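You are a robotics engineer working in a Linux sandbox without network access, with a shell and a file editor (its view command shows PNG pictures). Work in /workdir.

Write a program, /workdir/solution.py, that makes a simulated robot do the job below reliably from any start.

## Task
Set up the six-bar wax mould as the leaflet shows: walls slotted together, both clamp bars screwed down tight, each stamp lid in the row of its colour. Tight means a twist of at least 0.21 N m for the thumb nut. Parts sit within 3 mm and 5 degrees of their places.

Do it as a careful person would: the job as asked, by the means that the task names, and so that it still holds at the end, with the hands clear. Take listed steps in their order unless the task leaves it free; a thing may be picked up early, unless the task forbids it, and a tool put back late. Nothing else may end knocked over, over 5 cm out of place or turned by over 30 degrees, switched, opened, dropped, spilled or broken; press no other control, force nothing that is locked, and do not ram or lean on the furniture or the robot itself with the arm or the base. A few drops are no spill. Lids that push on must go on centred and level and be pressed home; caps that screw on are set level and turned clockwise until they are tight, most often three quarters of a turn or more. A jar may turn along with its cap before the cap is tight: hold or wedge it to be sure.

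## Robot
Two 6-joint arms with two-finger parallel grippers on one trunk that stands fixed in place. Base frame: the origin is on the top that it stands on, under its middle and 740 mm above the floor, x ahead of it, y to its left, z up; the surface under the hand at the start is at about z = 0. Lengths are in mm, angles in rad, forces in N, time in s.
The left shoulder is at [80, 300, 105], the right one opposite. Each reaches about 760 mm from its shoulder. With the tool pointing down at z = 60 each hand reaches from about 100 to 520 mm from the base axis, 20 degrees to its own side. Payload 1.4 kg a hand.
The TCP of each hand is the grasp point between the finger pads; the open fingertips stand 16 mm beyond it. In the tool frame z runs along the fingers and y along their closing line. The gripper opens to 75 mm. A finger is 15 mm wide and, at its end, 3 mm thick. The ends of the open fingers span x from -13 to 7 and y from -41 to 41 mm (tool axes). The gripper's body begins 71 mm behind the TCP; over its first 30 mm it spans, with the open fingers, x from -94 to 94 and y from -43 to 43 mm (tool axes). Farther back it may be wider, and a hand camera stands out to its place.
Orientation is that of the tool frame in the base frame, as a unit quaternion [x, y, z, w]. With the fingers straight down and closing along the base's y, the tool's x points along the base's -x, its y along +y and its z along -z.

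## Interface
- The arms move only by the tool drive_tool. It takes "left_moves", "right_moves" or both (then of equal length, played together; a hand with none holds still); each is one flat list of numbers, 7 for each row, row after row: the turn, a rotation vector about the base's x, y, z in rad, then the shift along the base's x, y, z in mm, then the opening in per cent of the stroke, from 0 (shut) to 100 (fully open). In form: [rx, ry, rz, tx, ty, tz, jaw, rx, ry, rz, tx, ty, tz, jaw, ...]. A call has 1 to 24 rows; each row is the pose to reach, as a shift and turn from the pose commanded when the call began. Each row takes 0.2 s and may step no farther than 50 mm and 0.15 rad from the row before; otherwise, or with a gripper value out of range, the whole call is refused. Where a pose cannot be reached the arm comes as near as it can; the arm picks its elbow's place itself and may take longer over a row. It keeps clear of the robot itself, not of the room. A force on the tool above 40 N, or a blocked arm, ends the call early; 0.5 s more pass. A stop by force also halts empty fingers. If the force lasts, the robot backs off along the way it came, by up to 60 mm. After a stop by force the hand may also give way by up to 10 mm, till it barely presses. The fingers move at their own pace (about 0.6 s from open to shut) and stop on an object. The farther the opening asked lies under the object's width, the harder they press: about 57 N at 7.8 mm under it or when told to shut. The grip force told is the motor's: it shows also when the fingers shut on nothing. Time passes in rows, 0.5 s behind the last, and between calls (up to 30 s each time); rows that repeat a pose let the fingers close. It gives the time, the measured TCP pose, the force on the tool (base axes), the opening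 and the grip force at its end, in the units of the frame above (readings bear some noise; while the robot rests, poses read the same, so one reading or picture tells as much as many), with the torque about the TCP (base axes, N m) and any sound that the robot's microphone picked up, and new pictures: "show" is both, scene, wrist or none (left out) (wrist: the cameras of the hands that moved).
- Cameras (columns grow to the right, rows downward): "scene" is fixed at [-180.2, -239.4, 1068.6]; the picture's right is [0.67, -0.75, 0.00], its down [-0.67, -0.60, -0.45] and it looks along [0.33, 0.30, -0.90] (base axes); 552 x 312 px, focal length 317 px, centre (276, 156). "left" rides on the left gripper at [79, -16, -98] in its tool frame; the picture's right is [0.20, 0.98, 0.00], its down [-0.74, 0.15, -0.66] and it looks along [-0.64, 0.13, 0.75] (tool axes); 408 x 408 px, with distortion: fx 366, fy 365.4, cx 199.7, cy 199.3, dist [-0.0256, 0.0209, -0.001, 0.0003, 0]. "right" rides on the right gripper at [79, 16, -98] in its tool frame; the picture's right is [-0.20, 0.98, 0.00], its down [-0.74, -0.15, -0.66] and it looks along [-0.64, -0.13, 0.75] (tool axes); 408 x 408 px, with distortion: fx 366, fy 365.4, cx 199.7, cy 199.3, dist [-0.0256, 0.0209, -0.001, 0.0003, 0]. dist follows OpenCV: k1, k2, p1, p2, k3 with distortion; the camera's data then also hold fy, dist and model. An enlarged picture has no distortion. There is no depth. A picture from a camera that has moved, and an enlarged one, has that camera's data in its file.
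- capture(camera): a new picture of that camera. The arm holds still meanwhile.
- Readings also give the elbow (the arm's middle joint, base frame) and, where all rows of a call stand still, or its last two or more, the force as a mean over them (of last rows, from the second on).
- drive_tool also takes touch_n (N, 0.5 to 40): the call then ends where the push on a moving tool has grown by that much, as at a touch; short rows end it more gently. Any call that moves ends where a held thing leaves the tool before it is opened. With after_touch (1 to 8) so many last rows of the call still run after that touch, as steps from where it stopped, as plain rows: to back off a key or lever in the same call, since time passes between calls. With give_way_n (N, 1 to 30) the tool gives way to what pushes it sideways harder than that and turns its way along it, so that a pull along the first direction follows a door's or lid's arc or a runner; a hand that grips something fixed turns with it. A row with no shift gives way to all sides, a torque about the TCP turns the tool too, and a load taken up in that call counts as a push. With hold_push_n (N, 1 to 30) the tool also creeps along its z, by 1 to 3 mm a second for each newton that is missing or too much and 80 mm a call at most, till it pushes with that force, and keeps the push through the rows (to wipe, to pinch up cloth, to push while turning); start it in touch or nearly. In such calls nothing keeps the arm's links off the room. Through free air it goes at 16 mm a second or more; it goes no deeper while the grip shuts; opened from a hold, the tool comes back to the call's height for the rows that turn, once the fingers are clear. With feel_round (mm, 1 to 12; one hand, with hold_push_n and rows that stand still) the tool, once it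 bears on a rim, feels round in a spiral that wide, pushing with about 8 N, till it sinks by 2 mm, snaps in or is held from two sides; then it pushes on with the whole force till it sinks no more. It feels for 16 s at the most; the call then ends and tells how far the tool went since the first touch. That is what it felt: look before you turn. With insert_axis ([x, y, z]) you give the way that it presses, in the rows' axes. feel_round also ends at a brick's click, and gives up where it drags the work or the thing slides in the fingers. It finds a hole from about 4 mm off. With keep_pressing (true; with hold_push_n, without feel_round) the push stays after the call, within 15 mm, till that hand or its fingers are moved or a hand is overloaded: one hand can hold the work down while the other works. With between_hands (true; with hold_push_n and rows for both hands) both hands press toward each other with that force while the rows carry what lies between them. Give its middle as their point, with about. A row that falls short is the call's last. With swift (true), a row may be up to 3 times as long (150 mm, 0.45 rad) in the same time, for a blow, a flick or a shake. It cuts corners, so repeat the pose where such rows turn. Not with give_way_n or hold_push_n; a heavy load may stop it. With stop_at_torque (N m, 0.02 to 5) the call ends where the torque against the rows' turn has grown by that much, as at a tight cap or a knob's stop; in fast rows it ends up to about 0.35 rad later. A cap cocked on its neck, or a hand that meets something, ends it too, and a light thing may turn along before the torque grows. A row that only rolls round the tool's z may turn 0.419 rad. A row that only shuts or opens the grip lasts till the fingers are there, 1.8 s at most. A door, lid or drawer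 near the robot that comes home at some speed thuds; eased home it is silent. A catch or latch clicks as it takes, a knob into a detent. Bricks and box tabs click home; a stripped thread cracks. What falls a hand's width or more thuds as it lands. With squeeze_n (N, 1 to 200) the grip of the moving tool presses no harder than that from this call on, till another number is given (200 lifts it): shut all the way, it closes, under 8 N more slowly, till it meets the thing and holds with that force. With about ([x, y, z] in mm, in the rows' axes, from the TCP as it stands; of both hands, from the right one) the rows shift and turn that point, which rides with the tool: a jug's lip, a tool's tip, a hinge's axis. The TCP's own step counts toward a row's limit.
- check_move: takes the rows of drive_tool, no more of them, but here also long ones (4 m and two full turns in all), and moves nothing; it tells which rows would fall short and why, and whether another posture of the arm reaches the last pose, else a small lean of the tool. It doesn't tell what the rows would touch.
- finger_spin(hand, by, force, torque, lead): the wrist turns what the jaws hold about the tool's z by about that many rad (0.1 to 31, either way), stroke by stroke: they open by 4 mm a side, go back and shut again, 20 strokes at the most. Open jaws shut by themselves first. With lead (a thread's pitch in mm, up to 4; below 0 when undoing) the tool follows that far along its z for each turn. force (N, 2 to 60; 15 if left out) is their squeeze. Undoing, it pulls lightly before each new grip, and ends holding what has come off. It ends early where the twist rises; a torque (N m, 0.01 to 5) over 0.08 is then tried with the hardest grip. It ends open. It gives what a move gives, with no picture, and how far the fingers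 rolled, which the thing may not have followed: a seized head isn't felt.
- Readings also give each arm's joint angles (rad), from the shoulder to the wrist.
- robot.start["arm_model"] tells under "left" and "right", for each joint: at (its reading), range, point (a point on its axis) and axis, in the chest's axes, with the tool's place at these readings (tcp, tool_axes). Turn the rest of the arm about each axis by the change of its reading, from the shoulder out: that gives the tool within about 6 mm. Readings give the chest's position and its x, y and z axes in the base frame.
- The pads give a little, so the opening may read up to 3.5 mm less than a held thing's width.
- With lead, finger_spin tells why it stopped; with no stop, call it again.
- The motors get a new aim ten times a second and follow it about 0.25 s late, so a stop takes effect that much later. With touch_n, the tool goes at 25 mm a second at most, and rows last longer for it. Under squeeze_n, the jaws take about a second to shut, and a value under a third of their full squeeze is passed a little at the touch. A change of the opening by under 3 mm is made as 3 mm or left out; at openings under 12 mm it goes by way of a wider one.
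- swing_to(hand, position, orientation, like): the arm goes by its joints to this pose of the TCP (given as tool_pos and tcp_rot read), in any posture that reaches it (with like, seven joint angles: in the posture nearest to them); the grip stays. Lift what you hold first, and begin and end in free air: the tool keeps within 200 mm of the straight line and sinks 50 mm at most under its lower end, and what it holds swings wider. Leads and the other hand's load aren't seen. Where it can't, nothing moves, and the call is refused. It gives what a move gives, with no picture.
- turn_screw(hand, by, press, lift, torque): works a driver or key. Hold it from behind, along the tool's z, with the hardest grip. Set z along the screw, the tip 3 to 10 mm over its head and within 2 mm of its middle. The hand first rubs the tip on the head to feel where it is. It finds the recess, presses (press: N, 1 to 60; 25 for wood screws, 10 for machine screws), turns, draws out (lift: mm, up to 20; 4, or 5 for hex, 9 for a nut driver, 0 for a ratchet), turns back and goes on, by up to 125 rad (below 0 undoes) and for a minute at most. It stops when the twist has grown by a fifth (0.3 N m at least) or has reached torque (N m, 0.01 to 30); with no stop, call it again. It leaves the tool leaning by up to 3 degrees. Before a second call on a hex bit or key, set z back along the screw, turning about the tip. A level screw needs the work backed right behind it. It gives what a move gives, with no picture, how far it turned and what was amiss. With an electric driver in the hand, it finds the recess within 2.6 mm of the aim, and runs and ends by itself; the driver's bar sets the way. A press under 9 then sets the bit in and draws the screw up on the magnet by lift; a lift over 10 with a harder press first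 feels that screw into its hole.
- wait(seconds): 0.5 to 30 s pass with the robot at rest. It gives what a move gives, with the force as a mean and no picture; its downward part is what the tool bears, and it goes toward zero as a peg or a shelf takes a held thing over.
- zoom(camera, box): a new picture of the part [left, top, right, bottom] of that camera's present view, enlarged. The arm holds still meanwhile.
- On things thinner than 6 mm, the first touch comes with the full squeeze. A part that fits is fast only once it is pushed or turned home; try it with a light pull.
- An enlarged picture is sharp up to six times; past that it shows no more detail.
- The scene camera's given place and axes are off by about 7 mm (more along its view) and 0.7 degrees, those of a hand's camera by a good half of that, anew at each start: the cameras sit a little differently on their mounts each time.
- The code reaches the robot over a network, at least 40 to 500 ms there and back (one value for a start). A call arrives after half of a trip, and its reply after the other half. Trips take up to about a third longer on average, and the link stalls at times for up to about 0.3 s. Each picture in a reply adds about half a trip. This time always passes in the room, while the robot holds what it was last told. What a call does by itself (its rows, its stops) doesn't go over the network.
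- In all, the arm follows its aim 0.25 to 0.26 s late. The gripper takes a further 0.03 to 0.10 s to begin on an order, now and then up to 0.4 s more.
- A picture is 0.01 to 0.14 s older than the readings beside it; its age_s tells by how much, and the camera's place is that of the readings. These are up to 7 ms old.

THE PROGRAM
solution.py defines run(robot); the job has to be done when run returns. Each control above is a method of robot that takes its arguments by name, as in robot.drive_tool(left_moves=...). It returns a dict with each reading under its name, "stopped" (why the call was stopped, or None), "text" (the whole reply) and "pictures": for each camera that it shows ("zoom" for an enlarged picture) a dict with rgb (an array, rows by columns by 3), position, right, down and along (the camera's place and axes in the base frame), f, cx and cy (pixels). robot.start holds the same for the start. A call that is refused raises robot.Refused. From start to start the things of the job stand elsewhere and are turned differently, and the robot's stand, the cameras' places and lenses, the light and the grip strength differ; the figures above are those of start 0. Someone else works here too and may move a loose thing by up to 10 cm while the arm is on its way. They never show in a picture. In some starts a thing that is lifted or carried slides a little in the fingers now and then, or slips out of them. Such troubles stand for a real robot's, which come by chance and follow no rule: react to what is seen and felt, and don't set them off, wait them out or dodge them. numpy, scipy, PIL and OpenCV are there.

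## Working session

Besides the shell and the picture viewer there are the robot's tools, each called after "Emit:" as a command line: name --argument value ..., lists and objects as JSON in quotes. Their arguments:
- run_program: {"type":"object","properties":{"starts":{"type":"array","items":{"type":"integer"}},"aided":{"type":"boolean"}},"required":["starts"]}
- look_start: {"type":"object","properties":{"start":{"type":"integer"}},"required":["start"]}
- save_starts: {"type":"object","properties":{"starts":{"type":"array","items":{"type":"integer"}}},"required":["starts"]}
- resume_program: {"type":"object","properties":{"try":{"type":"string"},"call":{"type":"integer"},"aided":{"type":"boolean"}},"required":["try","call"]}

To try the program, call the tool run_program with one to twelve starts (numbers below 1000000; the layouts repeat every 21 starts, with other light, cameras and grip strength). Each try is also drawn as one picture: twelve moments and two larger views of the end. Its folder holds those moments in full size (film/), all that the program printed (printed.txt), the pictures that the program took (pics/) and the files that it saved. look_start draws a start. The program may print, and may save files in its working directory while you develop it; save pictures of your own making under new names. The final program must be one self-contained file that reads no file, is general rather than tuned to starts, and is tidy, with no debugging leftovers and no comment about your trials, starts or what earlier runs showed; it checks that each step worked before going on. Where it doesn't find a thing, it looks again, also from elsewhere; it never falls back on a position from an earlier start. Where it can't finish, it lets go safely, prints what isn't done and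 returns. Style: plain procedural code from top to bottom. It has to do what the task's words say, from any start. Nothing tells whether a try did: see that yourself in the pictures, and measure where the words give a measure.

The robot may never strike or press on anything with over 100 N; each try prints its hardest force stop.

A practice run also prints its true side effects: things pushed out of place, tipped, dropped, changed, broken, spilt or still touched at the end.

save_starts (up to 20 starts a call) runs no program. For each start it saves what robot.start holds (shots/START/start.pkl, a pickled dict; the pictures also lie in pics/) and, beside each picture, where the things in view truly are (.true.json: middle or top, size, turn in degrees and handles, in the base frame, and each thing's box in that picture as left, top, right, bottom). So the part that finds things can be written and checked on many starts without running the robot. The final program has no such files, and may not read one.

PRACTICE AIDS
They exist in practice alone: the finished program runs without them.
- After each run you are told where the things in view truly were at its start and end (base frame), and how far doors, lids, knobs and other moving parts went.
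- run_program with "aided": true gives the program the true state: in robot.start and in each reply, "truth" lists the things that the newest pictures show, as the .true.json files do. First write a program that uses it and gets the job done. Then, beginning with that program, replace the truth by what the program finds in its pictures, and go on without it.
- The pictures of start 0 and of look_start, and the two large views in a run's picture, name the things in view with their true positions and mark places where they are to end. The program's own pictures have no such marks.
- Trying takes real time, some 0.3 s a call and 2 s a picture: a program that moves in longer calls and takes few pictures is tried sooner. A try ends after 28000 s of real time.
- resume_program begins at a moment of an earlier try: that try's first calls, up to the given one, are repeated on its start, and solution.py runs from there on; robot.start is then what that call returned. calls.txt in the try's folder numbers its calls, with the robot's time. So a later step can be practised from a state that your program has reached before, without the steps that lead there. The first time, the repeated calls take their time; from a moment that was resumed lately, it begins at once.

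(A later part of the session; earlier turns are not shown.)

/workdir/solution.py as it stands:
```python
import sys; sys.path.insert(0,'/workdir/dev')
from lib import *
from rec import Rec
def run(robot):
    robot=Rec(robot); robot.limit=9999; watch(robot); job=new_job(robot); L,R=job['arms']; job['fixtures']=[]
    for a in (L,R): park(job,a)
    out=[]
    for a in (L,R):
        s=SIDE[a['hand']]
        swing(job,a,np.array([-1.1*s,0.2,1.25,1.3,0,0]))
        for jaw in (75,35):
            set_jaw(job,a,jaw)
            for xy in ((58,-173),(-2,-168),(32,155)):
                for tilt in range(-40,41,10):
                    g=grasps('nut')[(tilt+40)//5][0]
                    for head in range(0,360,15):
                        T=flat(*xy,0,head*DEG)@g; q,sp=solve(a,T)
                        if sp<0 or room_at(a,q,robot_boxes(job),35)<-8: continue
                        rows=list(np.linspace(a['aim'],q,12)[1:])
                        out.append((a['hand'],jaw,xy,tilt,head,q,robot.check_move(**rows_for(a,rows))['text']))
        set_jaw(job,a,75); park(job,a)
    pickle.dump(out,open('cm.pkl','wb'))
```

```bash
cd /workdir; wc -l src/*; cat dev/whole.py; cat dev/lg.sh; cat dev/build.py; cat dev/lib.py; free -m
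```

```text
   84 src/a_geom.py
  176 src/b_fit.py
  149 src/c_models.py
   68 src/d_kin.py
  126 src/e_room.py
  227 src/f_move.py
   88 src/g_sight.py
  126 src/h_spot.py
  165 src/i_survey.py
  147 src/j_plan.py
  151 src/k_pick.py
  180 src/l_place.py
  107 src/m_main.py
 1794 total
import sys; sys.path.insert(0,'/workdir/dev')
import lib
def run(robot): lib.whole(robot)
#!/bin/bash
# usage: lg.sh run pattern [from to]
awk -v a=${3:-0} -v b=${4:-99999} '$1>=a && $1<=b' /workdir/runs/$1/log.txt | grep -E "$2" | awk '{ if ($2=="SHORT") { n++; if (n<=1) print } else { if (n>1) print "   ... SHORT x" n; n=0; print } } END { if (n>1) print "   ... SHORT x" n }' | sed -e "s/hand out of reach, approached as far as the arm can//" | cut -c1-${W:-170}
"""Concatenates src into one file without the logging hooks, and lists unused names."""
import ast,glob,re,sys
text=''.join(open(f).read() for f in sorted(glob.glob('/workdir/src/*.py')))
lines=[l for l in text.split('\n') if not re.match(r'\s*note_\w*\(',l)]
text=re.sub(r'\n{4,}','\n\n\n','\n'.join(lines))
text=re.sub(r'\n+(# -{20,})',r'\n\n\n\1',text)
tree=ast.parse(text)
used={n.id for n in ast.walk(tree) if isinstance(n,ast.Name) and isinstance(n.ctx,ast.Load)}
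top=[n.name for n in tree.body if isinstance(n,ast.FunctionDef)]+[x.id for n in tree.body if isinstance(n,ast.Assign) for t in n.targets for x in ast.walk(t) if isinstance(x,ast.Name)]
top+=[(a.asname or a.name) for n in tree.body if isinstance(n,(ast.Import,ast.ImportFrom)) for a in n.names]
print('unused:',[n for n in top if n not in used and n!='run'],'twice:',[n for n in set(top) if top.count(n)>1])
import builtins
for f in [n for n in tree.body if isinstance(n,ast.FunctionDef)]:
    st={n.id for n in ast.walk(f) if isinstance(n,ast.Name) and isinstance(n.ctx,ast.Store)}|{a.arg for n in ast.walk(f) if isinstance(n,ast.arguments) for a in n.args+n.kwonlyargs+[x for x in (n.vararg,n.kwarg) if x]}|{n.name for n in ast.walk(f) if isinstance(n,(ast.FunctionDef,ast.ExceptHandler))}
    ld={n.id for n in ast.walk(f) if isinstance(n,ast.Name) and isinstance(n.ctx,ast.Load)}
    u=st-ld-{'_',f.name,None}; m=ld-st-set(top)-set(dir(builtins))
    if u or m: print(f.name,'unused',u,'missing',m)
print(len(text.split('\n')),'lines; longest',max(map(len,text.split('\n'))))
open(sys.argv[1] if len(sys.argv)>1 else '/workdir/solution.py','w').write(text)
import sys,glob,pickle
for _f in sorted(glob.glob('/workdir/src/*.py')): exec(compile(open(_f).read(),_f,'exec'))
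np.set_printoptions(precision=2,suppress=True,linewidth=170)
def draw(view,bodies,scale=2,spacing=5,cols=((0,255,255),(255,0,255),(255,255,0),(0,255,0))):
    im=cv2.resize(view['rgb'][:,:,::-1],None,fx=scale,fy=scale,interpolation=cv2.INTER_CUBIC)
    for k,(m,T) in enumerate(bodies):
        idx,P,al=edge_points(view,m,T,[b for j,b in enumerate(bodies) if j!=k],spacing)
        for u in (project(view,P)+.5)*scale-.5:
            cv2.circle(im,(int(round(u[0]*16)),int(round(u[1]*16))),12,cols[k%len(cols)],-1,cv2.LINE_AA,4)
    return im
def sheet(ims,cols,out='/workdir/tmp/a.png',scale=1):
    if scale!=1: ims=[cv2.resize(i,None,fx=scale,fy=scale,interpolation=cv2.INTER_AREA) for i in ims]
    h=max(i.shape[0] for i in ims); w=max(i.shape[1] for i in ims); rows=(len(ims)+cols-1)//cols
    M=np.zeros((rows*h,cols*w,3),np.uint8)
    for k,i in enumerate(ims): M[k//cols*h:k//cols*h+i.shape[0],k%cols*w:k%cols*w+i.shape[1]]=i
    cv2.imwrite(out,M)
def label(im,t):
    cv2.putText(im,t,(4,16),0,0.55,(0,0,0),3); cv2.putText(im,t,(4,16),0,0.55,(255,255,255),1); return im
def shots(run):
    log=pickle.load(open(f'/workdir/runs/{run}/log.pkl','rb')); last={}; out=[]
    for i,(n,k,o) in enumerate(log):
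        last={**last,**{a:b for a,b in o.items() if a!='pictures' and b is not None}}
        for c,p in (o.get('pictures') or {}).items():
            out.append(dict(i=i,cam=k.get('camera',c),zoom=c=='zoom',pic=p,last=last))
    return out
def toolT(last,h):
    T=np.eye(4);T[:3,:3]=Rotation.from_quat(last[h+'_tcp_rot']).as_matrix();T[:3,3]=last[h+'_tool_pos'];return T
def rough_fingers(op,m=2):
    pcs=[]
    for s in (1,-1):
        h=op/2
        def ring(z,x0,x1,t): return [(x,s*y,z) for x in (x0-m,x1+m) for y in (h-m,h+t+m)]
        pcs+=[solid(ring(16+m,-5,5,3)+ring(-8,-14,7,7)),solid(ring(-8,-14,7,7)+ring(-55,-70,10,28))]
    pcs.append(block((-94,14),(-48,48),(-110,-58)))
    return join(pcs)
def measure(items,build,P0,free,names,iters=4,others=lambda i:[],fixed_sigma=(3,1),damp=1e-2,pose_prior=1e-3):
    """items: list of [view, T]; refine geometry params jointly (Schur complement)."""
    P=np.array(P0,float)
    for it in range(iters):
        M=build(P); dM=[]
        for k in free:
            Q=P.copy(); Q[k]+=1e-4; N=build(Q)
            if len(N['points'])!=len(M['points']): Q[k]-=2e-4; N=build(Q); dM.append((M['points']-N['points'])/1e-4)
            else: dM.append((N['points']-M['points'])/1e-4)
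        dM=np.stack(dM,-1); H=np.eye(len(free))*damp; g=np.zeros(len(free)); mets=[]
        for i,item in enumerate(items):
            vs,T=item
            r=fit(vs,M,T,doubt(T,T,[fixed_sigma[0]/3]*3,[fixed_sigma[1]/3]*3),others(i)); item[1]=T=r['T']; mets.append(r['met'])
            A=[];b=[];w=[]
            for v in vs:
                mv,pl,st,idx=edge_search(v,M,T,others(i),6,4)
                sh=st*np.exp(-.5*(pl/(2.5 if it<iters-2 else 1.2))**2); sh/=sh.sum(1,keepdims=True)+.08
                A.append(np.hstack([mv,np.einsum('ni,nik->nk',mv[:,:3]@T[:3,:3],dM[idx])])); b.append((sh*pl).sum(1)); w.append(sh.sum(1))
            A=np.vstack(A);b=np.concatenate(b);w=np.concatenate(w)
            h=(A.T*w)@A; q=A.T@b; S=np.linalg.solve(h[:6,:6]+np.eye(6)*pose_prior,h[:6,6:])
            H+=h[6:,6:]-h[6:,:6]@S; g+=q[6:]-S.T@q[:6]
        P[free]+=np.linalg.solve(H,g)
        print('%.3f'%np.mean(mets),' '.join('%s=%.2f'%(names[k],P[k]) for k in free))
    return P
def survey_views(s,run='013'):
    out=pickle.load(open(f'/workdir/runs/{run}_start{s}/views.pkl','rb')); V=[]
    for o in out:
        rgb=o['rgb']; tone=cv2.GaussianBlur(rgb.astype(np.float32),(0,0),0.6)
        V.append(dict(o,tone=tone,size=np.array([408,408]),blind=[(hand_screen(75),o['tool'])]))
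    return V
KIND={'long mould wall':'long wall','short mould wall':'short wall','clamp bar':'bar','thumb nut':'nut','stamp lid':'lid'}
def true_things(V):
    T={}
    for v in V:
        for t in v['truth']: T[(t['name'],tuple(t['centre']))]=t
    S=V[0]['plate']@inverse(flat(*V[0]['true_plate']))
    return [dict(kind=KIND[t['name']],T=S@flat(*t['centre'][:2],t['foot_top_z'][0],t['yaw']*DEG)) for t in T.values()]
def new_job(robot):
    job={'robot':robot,'arms':[new_arm(robot,h) for h in HANDS],'mould':MODELS['plate'],'things':[]}
    suppose(job,flat(300,0)); return job
def save(job,name=None):
    j={k:v for k,v in job.items() if k!='robot'}
    pickle.dump(j,open(name or 'ck_%d.pkl'%job['robot'].n,'wb'))
def load(path,robot):
    job=pickle.load(open(path,'rb')); job['robot']=robot
    for a in job['arms']: a.setdefault('failed',[])
    for t in job['things']: t.setdefault('level',4.*('wall' in t['kind'] and in_rack(job,t['T'])))
    return job
def truth_report(job,truth):
    out=[]
    for t in truth:
        k=KIND.get(t['name'])
        if not k: continue
        c=[np.linalg.norm(x['T'][:2,3]-t['centre'][:2]) for x in job['things'] if x['kind']==k]
        out.append(min(c) if c else 999)
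    return np.round(out)
def retone(v):
    v['tone']=cv2.GaussianBlur(v['rgb'].astype(np.float32),(0,0),0.6); return v
def lastck(run):
    import re
    return max(glob.glob(f'/workdir/runs/{run}/ck_*.pkl'),key=lambda f:int(re.findall(r'ck_(\d+)',f)[0]))
import os
_fit=fit; DEV={'robot':None,'k':0,'on':False}
def fit(views,model,guess,doubts,others=()):
    r=_fit(views,model,guess,doubts,others)
    if DEV['on']:
        os.makedirs('fits',exist_ok=True); DEV['k']+=1
        name=next((k for k,m in MODELS.items() if m is model),'mould'); g=gap(guess,r['T'])
        im=draw(views[0],[(model,r['T'])]+[(dict(m,points=m['points'][:0],along=m['along'][:0],round=m['round'][:0],faces=m['faces'][:0]),T) for m,T in others],scale=1.5,spacing=7)
        t='%d %s met %.2f n %d off %.1f'%(DEV['robot'].n,name,r['met'],r['count'],r['off'])
        cv2.imwrite('fits/%04d_%03d_%s.jpg'%(DEV['robot'].n,DEV['k'],name.replace(' ','')),label(im,t))
        open('fits.txt','a').write('%s %s %s\n'%(t,g[:3],g[3:]/DEG))
        pickle.dump(dict(view={k:v for k,v in views[0].items() if k not in ('tone','arm','colours','open')},model=name if name!='mould' else model,guess=guess,doubts=doubts,others=others,r=r),open('fits/%04d_%03d.pkl'%(DEV['robot'].n,DEV['k']),'wb')) if DEV.get('pk') else 0
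    return r
def watch(robot,pk=False): DEV.update(robot=robot,on=True,pk=pk)
def peek(job,arm,target,dist=260,slope=45,boxes=((0,0,408,408),(140,110,270,240)),name='peek',bearing=None,extra=()):
    """debug: look at target with this arm without parking the other"""
    o=other_arm(job,arm); bends,tool=body_of(o,o['q'])
    B=[BENCH]+robot_boxes(job)+boxes_of(job['things']+job['fixtures'])+[rod(a,b,45) for a,b in zip(bends,bends[1:])]+[box(tool,(-94,112),(-85,85),(-170,16))]
    best=None
    for d,sl,be,ro in product((dist,dist+60,dist+120),(slope,slope+10,slope+25),range(0,360,15),range(-120,121,30)):
        cam=pose(target)@attitude(be*DEG,(90-sl)*DEG)@pose(turn=(0,0,(90+ro)*DEG))@pose((0,0,-d),(-0.15,0,0))
        q,sp=solve(arm,cam@inverse(arm['mount']))
        c=(d-dist)/60+(sl-slope)/10+(0 if bearing is None else abs(wrap((be-bearing)*DEG))*3)+abs(ro)/200
        if sp>0 and (best is None or c<best[0]) and room_at(arm,q,B)>25: best=c,q
    swing(job,arm,best[1]); v=look(job,arm); u=project(v,np.array([target]))[0]
    ims=[v['rgb'][:,:,::-1]]
    for half in extra or (110,45):
        b=[int(x) for x in np.r_[np.clip(u-half,0,408-2*half),np.clip(u-half,0,408-2*half)+2*half]]
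        ims.append(job['robot'].zoom(camera=arm['hand'],box=b)['pictures']['zoom']['rgb'][:,:,::-1])
    sheet([cv2.resize(np.ascontiguousarray(i),(540,540)) for i in ims],3,out=name+'.png'); return v
def resync(job,start):
    note(job,start)
    for a in job['arms']: a['aim']=a['q']

import time as _time
LOG=[]
def note_(*a):
    t=' '.join(('%.1f'%x if isinstance(x,float) else str(x)) for x in a)
    open('log.txt','a').write('%d   %s\n'%(DEV['robot'].n,t))
def note_views(job,views):
    job['_views']=len(views); pickle.dump([{k:x for k,x in v.items() if k not in('tone','colours','open')} for v in views],open('views.pkl','wb'))
    note_('survey views',len(views),'lacking',lacking(job),job['rows'])
def note_move(job,m,goal):
    save(job)
    note_('MOVE',m['thing']['kind'],m['start'][:2,3].round(),'->',goal[:2,3],'relay %s'%m['end'][:2,3] if m['relay'] else '','cost %.1f'%m['cost'],m['arm']['hand'],'spot %.0f tilt %.0f bank %.0f head %.0f'%(m['grasp'][0,3],np.arcsin(-m['grasp'][2,0])/DEG,np.arcsin(m['grasp'][2,1])/DEG,(yaw_of(m['start']@m['grasp'])/DEG+180)%360),'t %.0f'%(_time.time()-DEV.setdefault('t0',_time.time())))
def note_outcome(job,m,o):
    k=m['thing']['kind']; tr=[(x['centre'],x['yaw'],x['tilt']) for x in job['robot'].seen if KIND.get(x['name'])==k and np.linalg.norm(np.array(x['centre'][:2])-m['end'][:2,3])<30]
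    note_('OUTCOME',o,tr)
    if not o and not (m['relay'] and o is False): print(job['robot'].n,k,'outcome',o,tr)
def carry_on(robot,ck,pk=False):
    """continue a job from a checkpoint"""
    from rec import Rec
    import re
    robot=Rec(robot); robot.n=int(re.findall(r'ck_(\d+)',ck)[0]); job=load('/workdir/runs/'+ck,robot); watch(robot,pk)
    if not any(f['kind']=='rack' for f in job['fixtures']): job['fixtures'].insert(1,{'kind':'rack','T':job['plate']})
    job.pop('views',None)
    steps=[s for s in places(job) if not any(t['set'] and t['kind']==s[0] and np.linalg.norm(t['T'][:3,3]-(job['plate']@s[2])[:3,3])<12 for t in job['things'])]
    return job,steps
def finish(job,steps):
    while steps and fill(job,*steps[0]): steps.pop(0)
    for a in job['arms']: park(job,a)
    print('left',[s[0] for s in steps]); save(job)
_run=run
def whole(robot):
    from rec import Rec,Enough
    robot=Rec(robot); watch(robot)
    try: _run(robot)
    except Enough: print('CALL LIMIT')
               total        used        free      shared  buff/cache   available
Mem:            3984         371        3296          13         560        3613
Swap:              0           0           0
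```

```bash
cd /workdir; cat src/a_geom.py src/b_fit.py src/c_models.py
```

```text
"""Sets up the six-bar wax mould: walls, clamp bars, thumb nuts, stamp lids.

Every part is found by fitting a model of its edges to the pictures. A held part and the mould
are fitted in the same picture of the hand's camera, and the hand is moved by their difference.
Lengths are in mm; a pose is a 4 x 4 matrix in the base frame.
"""
from functools import cache
from itertools import chain, islice, product

import cv2
import numpy as np
from scipy.ndimage import gaussian_filter1d
from scipy.optimize import linear_sum_assignment
from scipy.spatial import ConvexHull
from scipy.spatial.transform import Rotation

DEG = np.pi / 180
UP = np.array([0.0, 0.0, 1.0])


# ---------------------------------------------------------------- poses

def pose(shift=(0, 0, 0), turn=(0, 0, 0)):
    T = np.eye(4)
    T[:3, :3] = Rotation.from_rotvec(turn).as_matrix()
    T[:3, 3] = shift
    return T


def flat(x, y, z=0.0, yaw=0.0):
    return pose((x, y, z), (0, 0, yaw))


def inverse(T):
    S = np.eye(4)
    S[:3, :3] = T[:3, :3].T
    S[:3, 3] = -T[:3, :3].T @ T[:3, 3]
    return S


def carry(T, points):
    return np.asarray(points, float) @ T[:3, :3].T + T[:3, 3]


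def nudge(T, twist):
    """Shifts T and turns it about its own origin, both in base axes."""
    S = pose(T[:3, 3] + twist[:3], twist[3:])
    S[:3, :3] = S[:3, :3] @ T[:3, :3]
    return S


def gap(A, B):
    """The twist that takes A to B."""
    turn = Rotation.from_matrix(B[:3, :3] @ A[:3, :3].T).as_rotvec()
    return np.concatenate([B[:3, 3] - A[:3, 3], turn])


def raised(T, height):
    return pose((0, 0, height)) @ T


def yaw_of(T):
    return np.arctan2(T[1, 0], T[0, 0])


def levelled(T, z):
    return flat(T[0, 3], T[1, 3], z, yaw_of(T))


def lean_of(T):
    return np.arccos(np.clip(T[2, 2], -1, 1))


def wrap(angle, period=2 * np.pi):
    return (angle + period / 2) % period - period / 2


def doubt(T, about, shift, turn):
    """The twists of T that one sigma of shift (mm) and turn (degrees) of the frame `about` give."""
    axes = about[:3, :3]
    turns = axes * (np.asarray(turn, float) * DEG)
    swing = np.cross(turns.T, T[:3, 3] - about[:3, 3]).T
    return np.block([[axes * np.asarray(shift, float), swing], [np.zeros((3, 3)), turns]])


# ---------------------------------------------------------------- fitting a model to pictures

def make_view(picture, camera):
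    """A picture without distortion, with the pose of its camera."""
    rgb = np.ascontiguousarray(picture["rgb"], dtype=np.uint8)
    f, centre = picture["f"], np.array([picture["cx"], picture["cy"]]) - 0.5
    if picture.get("dist") is not None:
        lens = np.array([[f, 0, centre[0]], [0, picture.get("fy", f), centre[1]], [0, 0, 1]])
        ideal = np.array([[f, 0, centre[0]], [0, f, centre[1]], [0, 0, 1]])
        maps = cv2.initUndistortRectifyMap(lens, np.asarray(picture["dist"], float), None, ideal,
                                           rgb.shape[1::-1], cv2.CV_32FC1)
        rgb = cv2.remap(rgb, *maps, cv2.INTER_CUBIC, borderMode=cv2.BORDER_REPLICATE)
    return {"rgb": rgb, "f": f, "centre": centre, "T": camera, "size": np.array(rgb.shape[1::-1]), "blind": []}


def given_pose(picture):
    T = np.eye(4)
    axes = np.column_stack([picture["right"], picture["down"], picture["along"]])
    T[:3, :3] = Rotation.from_matrix(axes).as_matrix()
    T[:3, 3] = picture["position"]
    return T


def project(view, points):
    local = carry(inverse(view["T"]), points)
    return local[..., :2] / np.maximum(local[..., 2:], 1e-3) * view["f"] + view["centre"]


def on_level(view, pixels, z):
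    """Where the rays through these pixels meet the level z."""
    plane = (np.asarray(pixels, float) - view["centre"]) / view["f"]
    rays = np.concatenate([plane, np.ones_like(plane[..., :1])], -1) @ view["T"][:3, :3].T
    eye = view["T"][:3, 3]
    return eye + rays * (z - eye[2]) / np.minimum(rays[..., 2:], -1e-3)


def hidden(eye, points, bodies):
    """Which points lie behind one of the bodies, each a (model, pose)."""
    behind = np.zeros(len(points), bool)
    for model, T in bodies:
        back = inverse(T)
        start = carry(back, eye)
        rays = carry(back, points) - start
        for planes in model["solids"]:
            depth = -(planes[:, :3] @ start + planes[:, 3])
            rate = rays @ planes[:, :3].T
            cut = depth / np.where(np.abs(rate) < 1e-9, 1e-9, rate)
            enters = np.where(rate < -1e-9, cut, 0).max(1, initial=0)
            leaves = np.where(rate > -1e-9, cut, 1).min(1, initial=1)
            behind |= enters < leaves
    return behind


def in_sight(view, points, bodies, border=3):
    pixels = project(view, points)
    seen = ((pixels > border) & (pixels < view["size"] - 1 - border)).all(1)
    seen &= carry(inverse(view["T"]), points)[:, 2] > 20
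    seen[seen] = ~hidden(view["T"][:3, 3], points[seen], bodies + view["blind"])
    return seen


def edge_points(view, model, T, others, spacing):
    """Points on the edges that the view shows, about `spacing` pixels apart."""
    points, along = carry(T, model["points"]), model["along"] @ T[:3, :3].T
    sight = carry(inverse(T), view["T"][:3, 3]) - model["points"]
    facing = np.einsum("nij,nj->ni", model["faces"], sight) > 0
    shown = np.where(model["round"], facing[:, 0] != facing[:, 1], facing.any(1))
    stride = project(view, points + along) - project(view, points)
    length = np.linalg.norm(stride, axis=1) + 1e-9
    count = np.floor(np.cumsum(np.minimum(length / spacing, 1) * shown) + 1e-6)
    index = np.flatnonzero(np.diff(count, prepend=0) > 0)
    index = index[in_sight(view, points[index], [(model, T)] + others)]
    return index, points[index], stride[index] / length[index, None]


def edge_search(view, model, T, others, reach, spacing):
    """For each edge point: the picture's edges across it, and how a twist of T moves it."""
    index, points, along = edge_points(view, model, T, others, spacing)
    steps = np.arange(-reach - 2, reach + 3, dtype=float)
    if not len(index):
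        return np.zeros((0, 6)), np.zeros((0, len(steps) - 4)), np.zeros((0, len(steps) - 4)), index
    across = np.column_stack([-along[:, 1], along[:, 0]])
    lines = project(view, points)[:, None] + across[:, None] * steps[:, None]
    smooth, tone = cv2.GaussianBlur(view["rgb"].astype(np.float32), (0, 0), 0.6), 0
    for side in (-2, -1, 0, 1, 2):
        grid = (lines + side * along[:, None]).astype(np.float32)
        tone = tone + cv2.remap(smooth, grid, None, cv2.INTER_LINEAR, borderMode=cv2.BORDER_REPLICATE) / 5
    rise = (tone[:, 2:] - tone[:, :-2]) / 2
    slope, contrast = np.linalg.norm(rise, axis=2), np.linalg.norm(40 * rise / (tone[:, 1:-1] + 25), axis=2)
    before, here, after = slope[:, :-2], slope[:, 1:-1], slope[:, 2:]
    floor = 2 * np.quantile(contrast, 0.3) + 0.15
    strength = np.maximum(contrast[:, 1:-1] - floor, 0) * ((here >= before) & (here > after))
    strength = strength / (strength + floor + 0.8)
    place = steps[2:-2] + np.clip(0.5 * (after - before) / np.maximum(2 * here - before - after, 1e-6), -0.5, 0.5)
    local = carry(inverse(view["T"]), points)
    lean = -(across * local[:, :2]).sum(1) / local[:, 2]
    pull = np.column_stack([across, lean]) * view["f"] / local[:, 2:] @ view["T"][:3, :3].T
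    return np.hstack([pull, np.cross(points - T[:3, 3], pull)]), place, strength, index


def say_of(moves):
    """Weights that give the few edges across a long part a say beside the many along it."""
    leverage = np.einsum("ni,ni->n", moves @ np.linalg.inv(moves.T @ moves + 30 * np.eye(6)), moves) ** 0.6
    return leverage / leverage.sum()


def agreement(moves, strength, steps, blur):
    """For each of the steps, how well the moved edges meet the picture's."""
    reach = strength.shape[1] // 2
    field = np.pad(np.minimum(gaussian_filter1d(strength, blur, axis=1) * blur * 2.5, 0.8), ((0, 0), (1, 1)))
    at = np.clip(np.rint(steps @ moves.T) + reach + 1, 0, 2 * reach + 2).astype(int)
    return field[np.arange(len(moves)), at] @ say_of(moves)


def best_guess(moves, strength, start):
    """Searches all that the doubt allows for the pose whose edges meet most of the picture's."""
    random = np.random.default_rng(0)
    pool = np.vstack([start, 1.3 * random.standard_normal((1500, 6))])
    scatter = np.sqrt((moves ** 2).sum(1).mean())
    stiffness, ways = np.linalg.eigh(moves.T @ moves / len(moves))
    for blur in np.geomspace(max(scatter / 3, 1.5), 1.0, 6):
        score = agreement(moves, strength, pool - start, blur) - 0.004 * (pool ** 2).sum(1)
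        best = pool[np.argsort(-score)[:30]]
        stride = np.minimum(0.6 * blur / np.sqrt(np.maximum(stiffness, 1e-9)), 0.5)
        jumps = (random.standard_normal((600, 6)) * random.uniform(0.2, 1, (600, 1)) * stride) @ ways.T
        pool = np.vstack([best, np.repeat(best, 20, axis=0) + jumps])
    return best[0]


def best_slide(moves, strength, start, ways):
    """Searches along each of the ways, in which a long part slides without its long edges moving."""
    steps = np.vstack([np.outer(np.linspace(-5, 5, 301), way / np.linalg.norm(way)) for way in ways.T])
    score = agreement(moves, strength, steps, 1.0) - 0.002 * ((start + steps) ** 2).sum(1)
    return start + steps[np.argmax(score)]


def polish(moves, place, strength, start, widths):
    """Least squares on the nearest edges. Returns the result, its information and each point's weight."""
    z = start
    for width in np.repeat(widths, 3):
        miss = place - (moves @ (z - start))[:, None]
        share = strength * np.exp(-0.5 * (miss / width) ** 2)
        share /= share.sum(1, keepdims=True) + 0.08
        weight = share.sum(1)
        sure = np.eye(6) + 0.7 * (moves.T * weight) @ moves
        z = z + np.linalg.solve(sure, 0.7 * moves.T @ (share * miss).sum(1) - z)
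    return z, sure, weight


def fit(views, model, guess, doubts, others=()):
    """The model's pose in views of one camera. Returns it, with the share of edges met and its scatter."""
    spread, ways = np.linalg.eigh(doubts @ doubts.T + 1e-12 * np.eye(6))
    basis, z = ways * np.sqrt(np.abs(spread)), np.zeros(6)
    moves = edge_search(views[0], model, guess, list(others), 1, 10)[0] @ basis
    wide = int(np.clip(3 * np.quantile(np.linalg.norm(moves, axis=1), 0.8), 6, 70)) if len(moves) else 6
    stages = (("search", wide), ("search", max(wide // 3, 6)), ("rough", 6), ("slide", wide), ("rough", 6),
              ("near", 6), ("fine", 6))
    for stage, reach in stages:
        T = nudge(guess, basis @ z)
        used = views if stage in ("near", "fine") else views[:1]
        found = [edge_search(view, model, T, list(others), reach, 7 if stage == "search" else 5) for view in used]
        moves, place, strength = (np.vstack([part[k] for part in found]) for k in range(3))
        moves = moves @ basis
        if len(moves) < 8:
            return {"T": guess, "met": 0.0, "count": 0, "cov": basis @ basis.T, "off": 0.0}
        if stage == "search":
            z = best_guess(moves, strength, z)
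        elif stage == "slide":
            z = best_slide(moves, strength, z, np.linalg.solve(basis, np.vstack([T[:3, :2], np.zeros((3, 2))])))
        else:
            widths = {"rough": (2, 1.5, 1.2), "near": (2.5, 1.8, 1.3, 1), "fine": (1, 0.8, 0.8)}[stage]
            z, sure, weight = polish(moves, place, strength, z, widths)
    return {"T": nudge(guess, basis @ z), "met": float((weight > 0.5) @ say_of(moves)), "count": len(moves),
            "cov": basis @ np.linalg.inv(sure) @ basis.T, "off": float(np.linalg.norm(z))}


# ---------------------------------------------------------------- models of the parts

def edge(start, end, face_a=UP, face_b=UP, rounded=False):
    """Sample points of one edge, with the normals of the two faces that meet there."""
    start, end = np.array(start, float), np.array(end, float)
    length = np.linalg.norm(end - start)
    margin = 0.7 if length > 4 else 0.0
    count = max(int(length / 0.7), 1)
    step = (end - start) * (1 - 2 * margin / length) / count
    points = start + (end - start) * margin / length + step * (np.arange(count)[:, None] + 0.5)
    return {"points": points, "along": np.tile(step, (count, 1)), "round": np.full(count, rounded),
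            "faces": np.tile(np.array([face_a, face_b], float), (count, 1, 1)), "solids": []}


def solid(corners, shrink=0.25):
    """A convex piece that hides what lies behind it."""
    planes = np.unique(ConvexHull(corners).equations.round(5), axis=0) + [0, 0, 0, shrink]
    return {"points": np.zeros((0, 3)), "along": np.zeros((0, 3)), "round": np.zeros(0, bool),
            "faces": np.zeros((0, 2, 3)), "solids": [planes]}


def corners_of(xs, ys, zs):
    return np.array([(x, y, z) for x in xs for y in ys for z in zs], float)


def block(xs, ys, zs):
    return solid(corners_of(xs, ys, zs))


def join(pieces):
    model = {key: np.concatenate([piece[key] for piece in pieces]) for key in ("points", "along", "round", "faces")}
    model["solids"] = [planes for piece in pieces for planes in piece["solids"]]
    return model


def placed(model, T):
    turn = T[:3, :3].T
    solids = [np.column_stack([p[:, :3] @ turn, p[:, 3] - p[:, :3] @ turn @ T[:3, 3]]) for p in model["solids"]]
    return {"points": carry(T, model["points"]), "along": model["along"] @ turn, "round": model["round"],
            "faces": model["faces"] @ turn, "solids": solids}


def prism(outline, low, high, rounded=False, rims=(True, True), sides=True):
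    """The edges of an upright prism on an anticlockwise outline; a clockwise one makes a hole."""
    outline = np.array(outline, float)
    ahead = np.roll(outline, -1, axis=0)
    normals = np.cross(np.pad(ahead - outline, ((0, 0), (0, 1))), UP)
    pieces = []
    for z, cap, wanted in zip((low, high), (-UP, UP), rims):
        if wanted:
            pieces += [edge([*a, z], [*b, z], normal, cap) for a, b, normal in zip(outline, ahead, normals)]
    if sides:
        pieces += [edge([*a, low], [*a, high], normals[k - 1], normals[k], rounded) for k, a in enumerate(outline)]
    return join(pieces)


def oblong(half_x, half_y, x=0.0, y=0.0):
    return np.array([(-1, -1), (1, -1), (1, 1), (-1, 1)]) * [half_x, half_y] + [x, y]


def circle(radius, x=0.0, y=0.0, count=40):
    angles = np.arange(count) * 2 * np.pi / count
    return np.column_stack([x + radius * np.cos(angles), y + radius * np.sin(angles)])


def drawn(outline, z):
    """An outline on a level face."""
    return join([edge([*a, z], [*b, z]) for a, b in zip(outline, np.roll(outline, -1, axis=0))])


def peg(radius, low, high, x=0.0, y=0.0, rims=(True, True)):
    body = [(*point, z) for point in circle(radius, x, y, 10) for z in (low, high)]
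    return join([prism(circle(radius, x, y), low, high, True, rims), solid(body)])


PLATE_TOP, GROOVE_FLOOR, WALL_TOP, STUD_TOP = 16.0, 10.0, 44.0, 64.0
BAR_SEAT, NUT_SEAT, LID_SEAT = 38.0, 50.0, 38.0
GROOVES, NOTCHES, STUDS = (-63.0, 0.0, 63.0), (-135.0, -45.0, 45.0, 135.0), (-78.0, 78.0)
ROWS, LABEL_X = (-90.0, 0.0, 90.0), -100.3


def plate_model():
    half_x, half_y, slot_x, slot_y = 109.5, 164.7, 4.4, 151.4
    pieces = [prism(oblong(half_x, half_y), 0, PLATE_TOP)]
    for x in GROOVES:
        slot = oblong(slot_x, slot_y, x)
        pieces += [prism(slot[::-1], GROOVE_FLOOR, PLATE_TOP, rims=(False, True), sides=False), drawn(slot, GROOVE_FLOOR)]
    banks = [-half_x] + [x + side for x in GROOVES for side in (-slot_x, slot_x)] + [half_x]
    pieces += [block(banks[k:k + 2], (-half_y, half_y), (0, PLATE_TOP)) for k in (0, 2, 4, 6)]
    pieces += [block((-half_x, half_x), (s * slot_y, s * half_y), (0, PLATE_TOP)) for s in (-1, 1)]
    pieces += [drawn(oblong(7.6, 34.9, LABEL_X, y), PLATE_TOP) for y in ROWS]
    pieces += [peg(3.8, PLATE_TOP, STUD_TOP - 0.5, x, 0, (False, True)) for x in STUDS]
    pieces += [peg(4.8, PLATE_TOP, PLATE_TOP + 1.5, x, y, (False, True)) for x, y in oblong(99, 155)]
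    return join(pieces)


def notched(notches):
    """Corners of a wall's notches as (place along the wall, depth)."""
    return [(x + side, depth) for x in notches
            for side, depth in ((-6.4, 0), (-4.4, 2.5), (-4.4, 14.5), (4.4, 14.5), (4.4, 2.5), (6.4, 0))]


def wall_model(outline, blocks):
    edges = placed(prism(outline, -4, 4), pose(turn=(np.pi / 2, 0, 0)))
    return join([edges] + [block(xs, (-4, 4), zs) for xs, zs in blocks])


def long_wall_model():
    outline = [(-151, 0), (151, 0), (151, 34)] + [(x, 34 - d) for x, d in notched(NOTCHES)[::-1]] + [(-151, 34)]
    teeth = [-151] + [x + side for x in NOTCHES for side in (-4.4, 4.4)] + [151]
    model = wall_model(outline, [((-151, 151), (0, 19.5))])
    tops = [np.vstack([corners_of((a, b), (-4, 4), (19, 31.5)), corners_of((a + 2, b - 2), (-4, 4), (34,))])
            for a, b in zip(teeth[::2], teeth[1::2])]
    return join([model] + [solid(top) for top in tops])


def short_wall_model():
    outline = [(-89, 0)] + notched(GROOVES) + [(89, 0), (89, 22), (67.4, 22), (67.4, 28), (-67.4, 28), (-67.4, 22), (-89, 22)]
    teeth = [-89] + [x + side for x in GROOVES for side in (-4.4, 4.4)] + [89]
    model = wall_model(outline, [((-89, 89), (14.5, 22)), ((-67.4, 67.4), (21, 28))])
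    feet = [np.vstack([corners_of((a, b), (-4, 4), (2.5, 15)), corners_of((a + 2, b - 2), (-4, 4), (0,))])
            for a, b in zip(teeth[::2], teeth[1::2])]
    return join([model] + [solid(foot) for foot in feet])


def bar_model():
    """Only its outline shows, and a side that is seen at a grazing angle mirrors the background."""
    edges = prism(oblong(147, 9.95), 0, 12)
    edges["round"][:] = True
    edges["faces"][..., 2] -= 0.22 * np.linalg.norm(edges["faces"][..., :2], axis=2)
    return join([edges, drawn(circle(5.0), 12), block((-147, 147), (-10, 10), (0, 12))])


def nut_model():
    head = prism(circle(13.6), 6.2, 16, True)
    chamfer = head["faces"][:, 1, 2] > 0.5
    head["faces"][chamfer, 1] = head["faces"][chamfer, 0] / np.linalg.norm(head["faces"][chamfer, 0], axis=1, keepdims=True) + UP
    body = solid([(*point, z) for point in circle(13.6, count=10) for z in (5, 16)])
    return join([head, body, drawn(circle(12.6), 17), drawn(circle(4.5), 16.2)])


def lid_model():
    return join([prism(oblong(43.5, 30), 6, 10), block((-43.5, 43.5), (-30, 30), (6, 10)), peg(9, 10, 31.5)])


MODELS = {"plate": plate_model(), "long wall": long_wall_model(), "short wall": short_wall_model(),
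          "bar": bar_model(), "nut": nut_model(), "lid": lid_model()}
```

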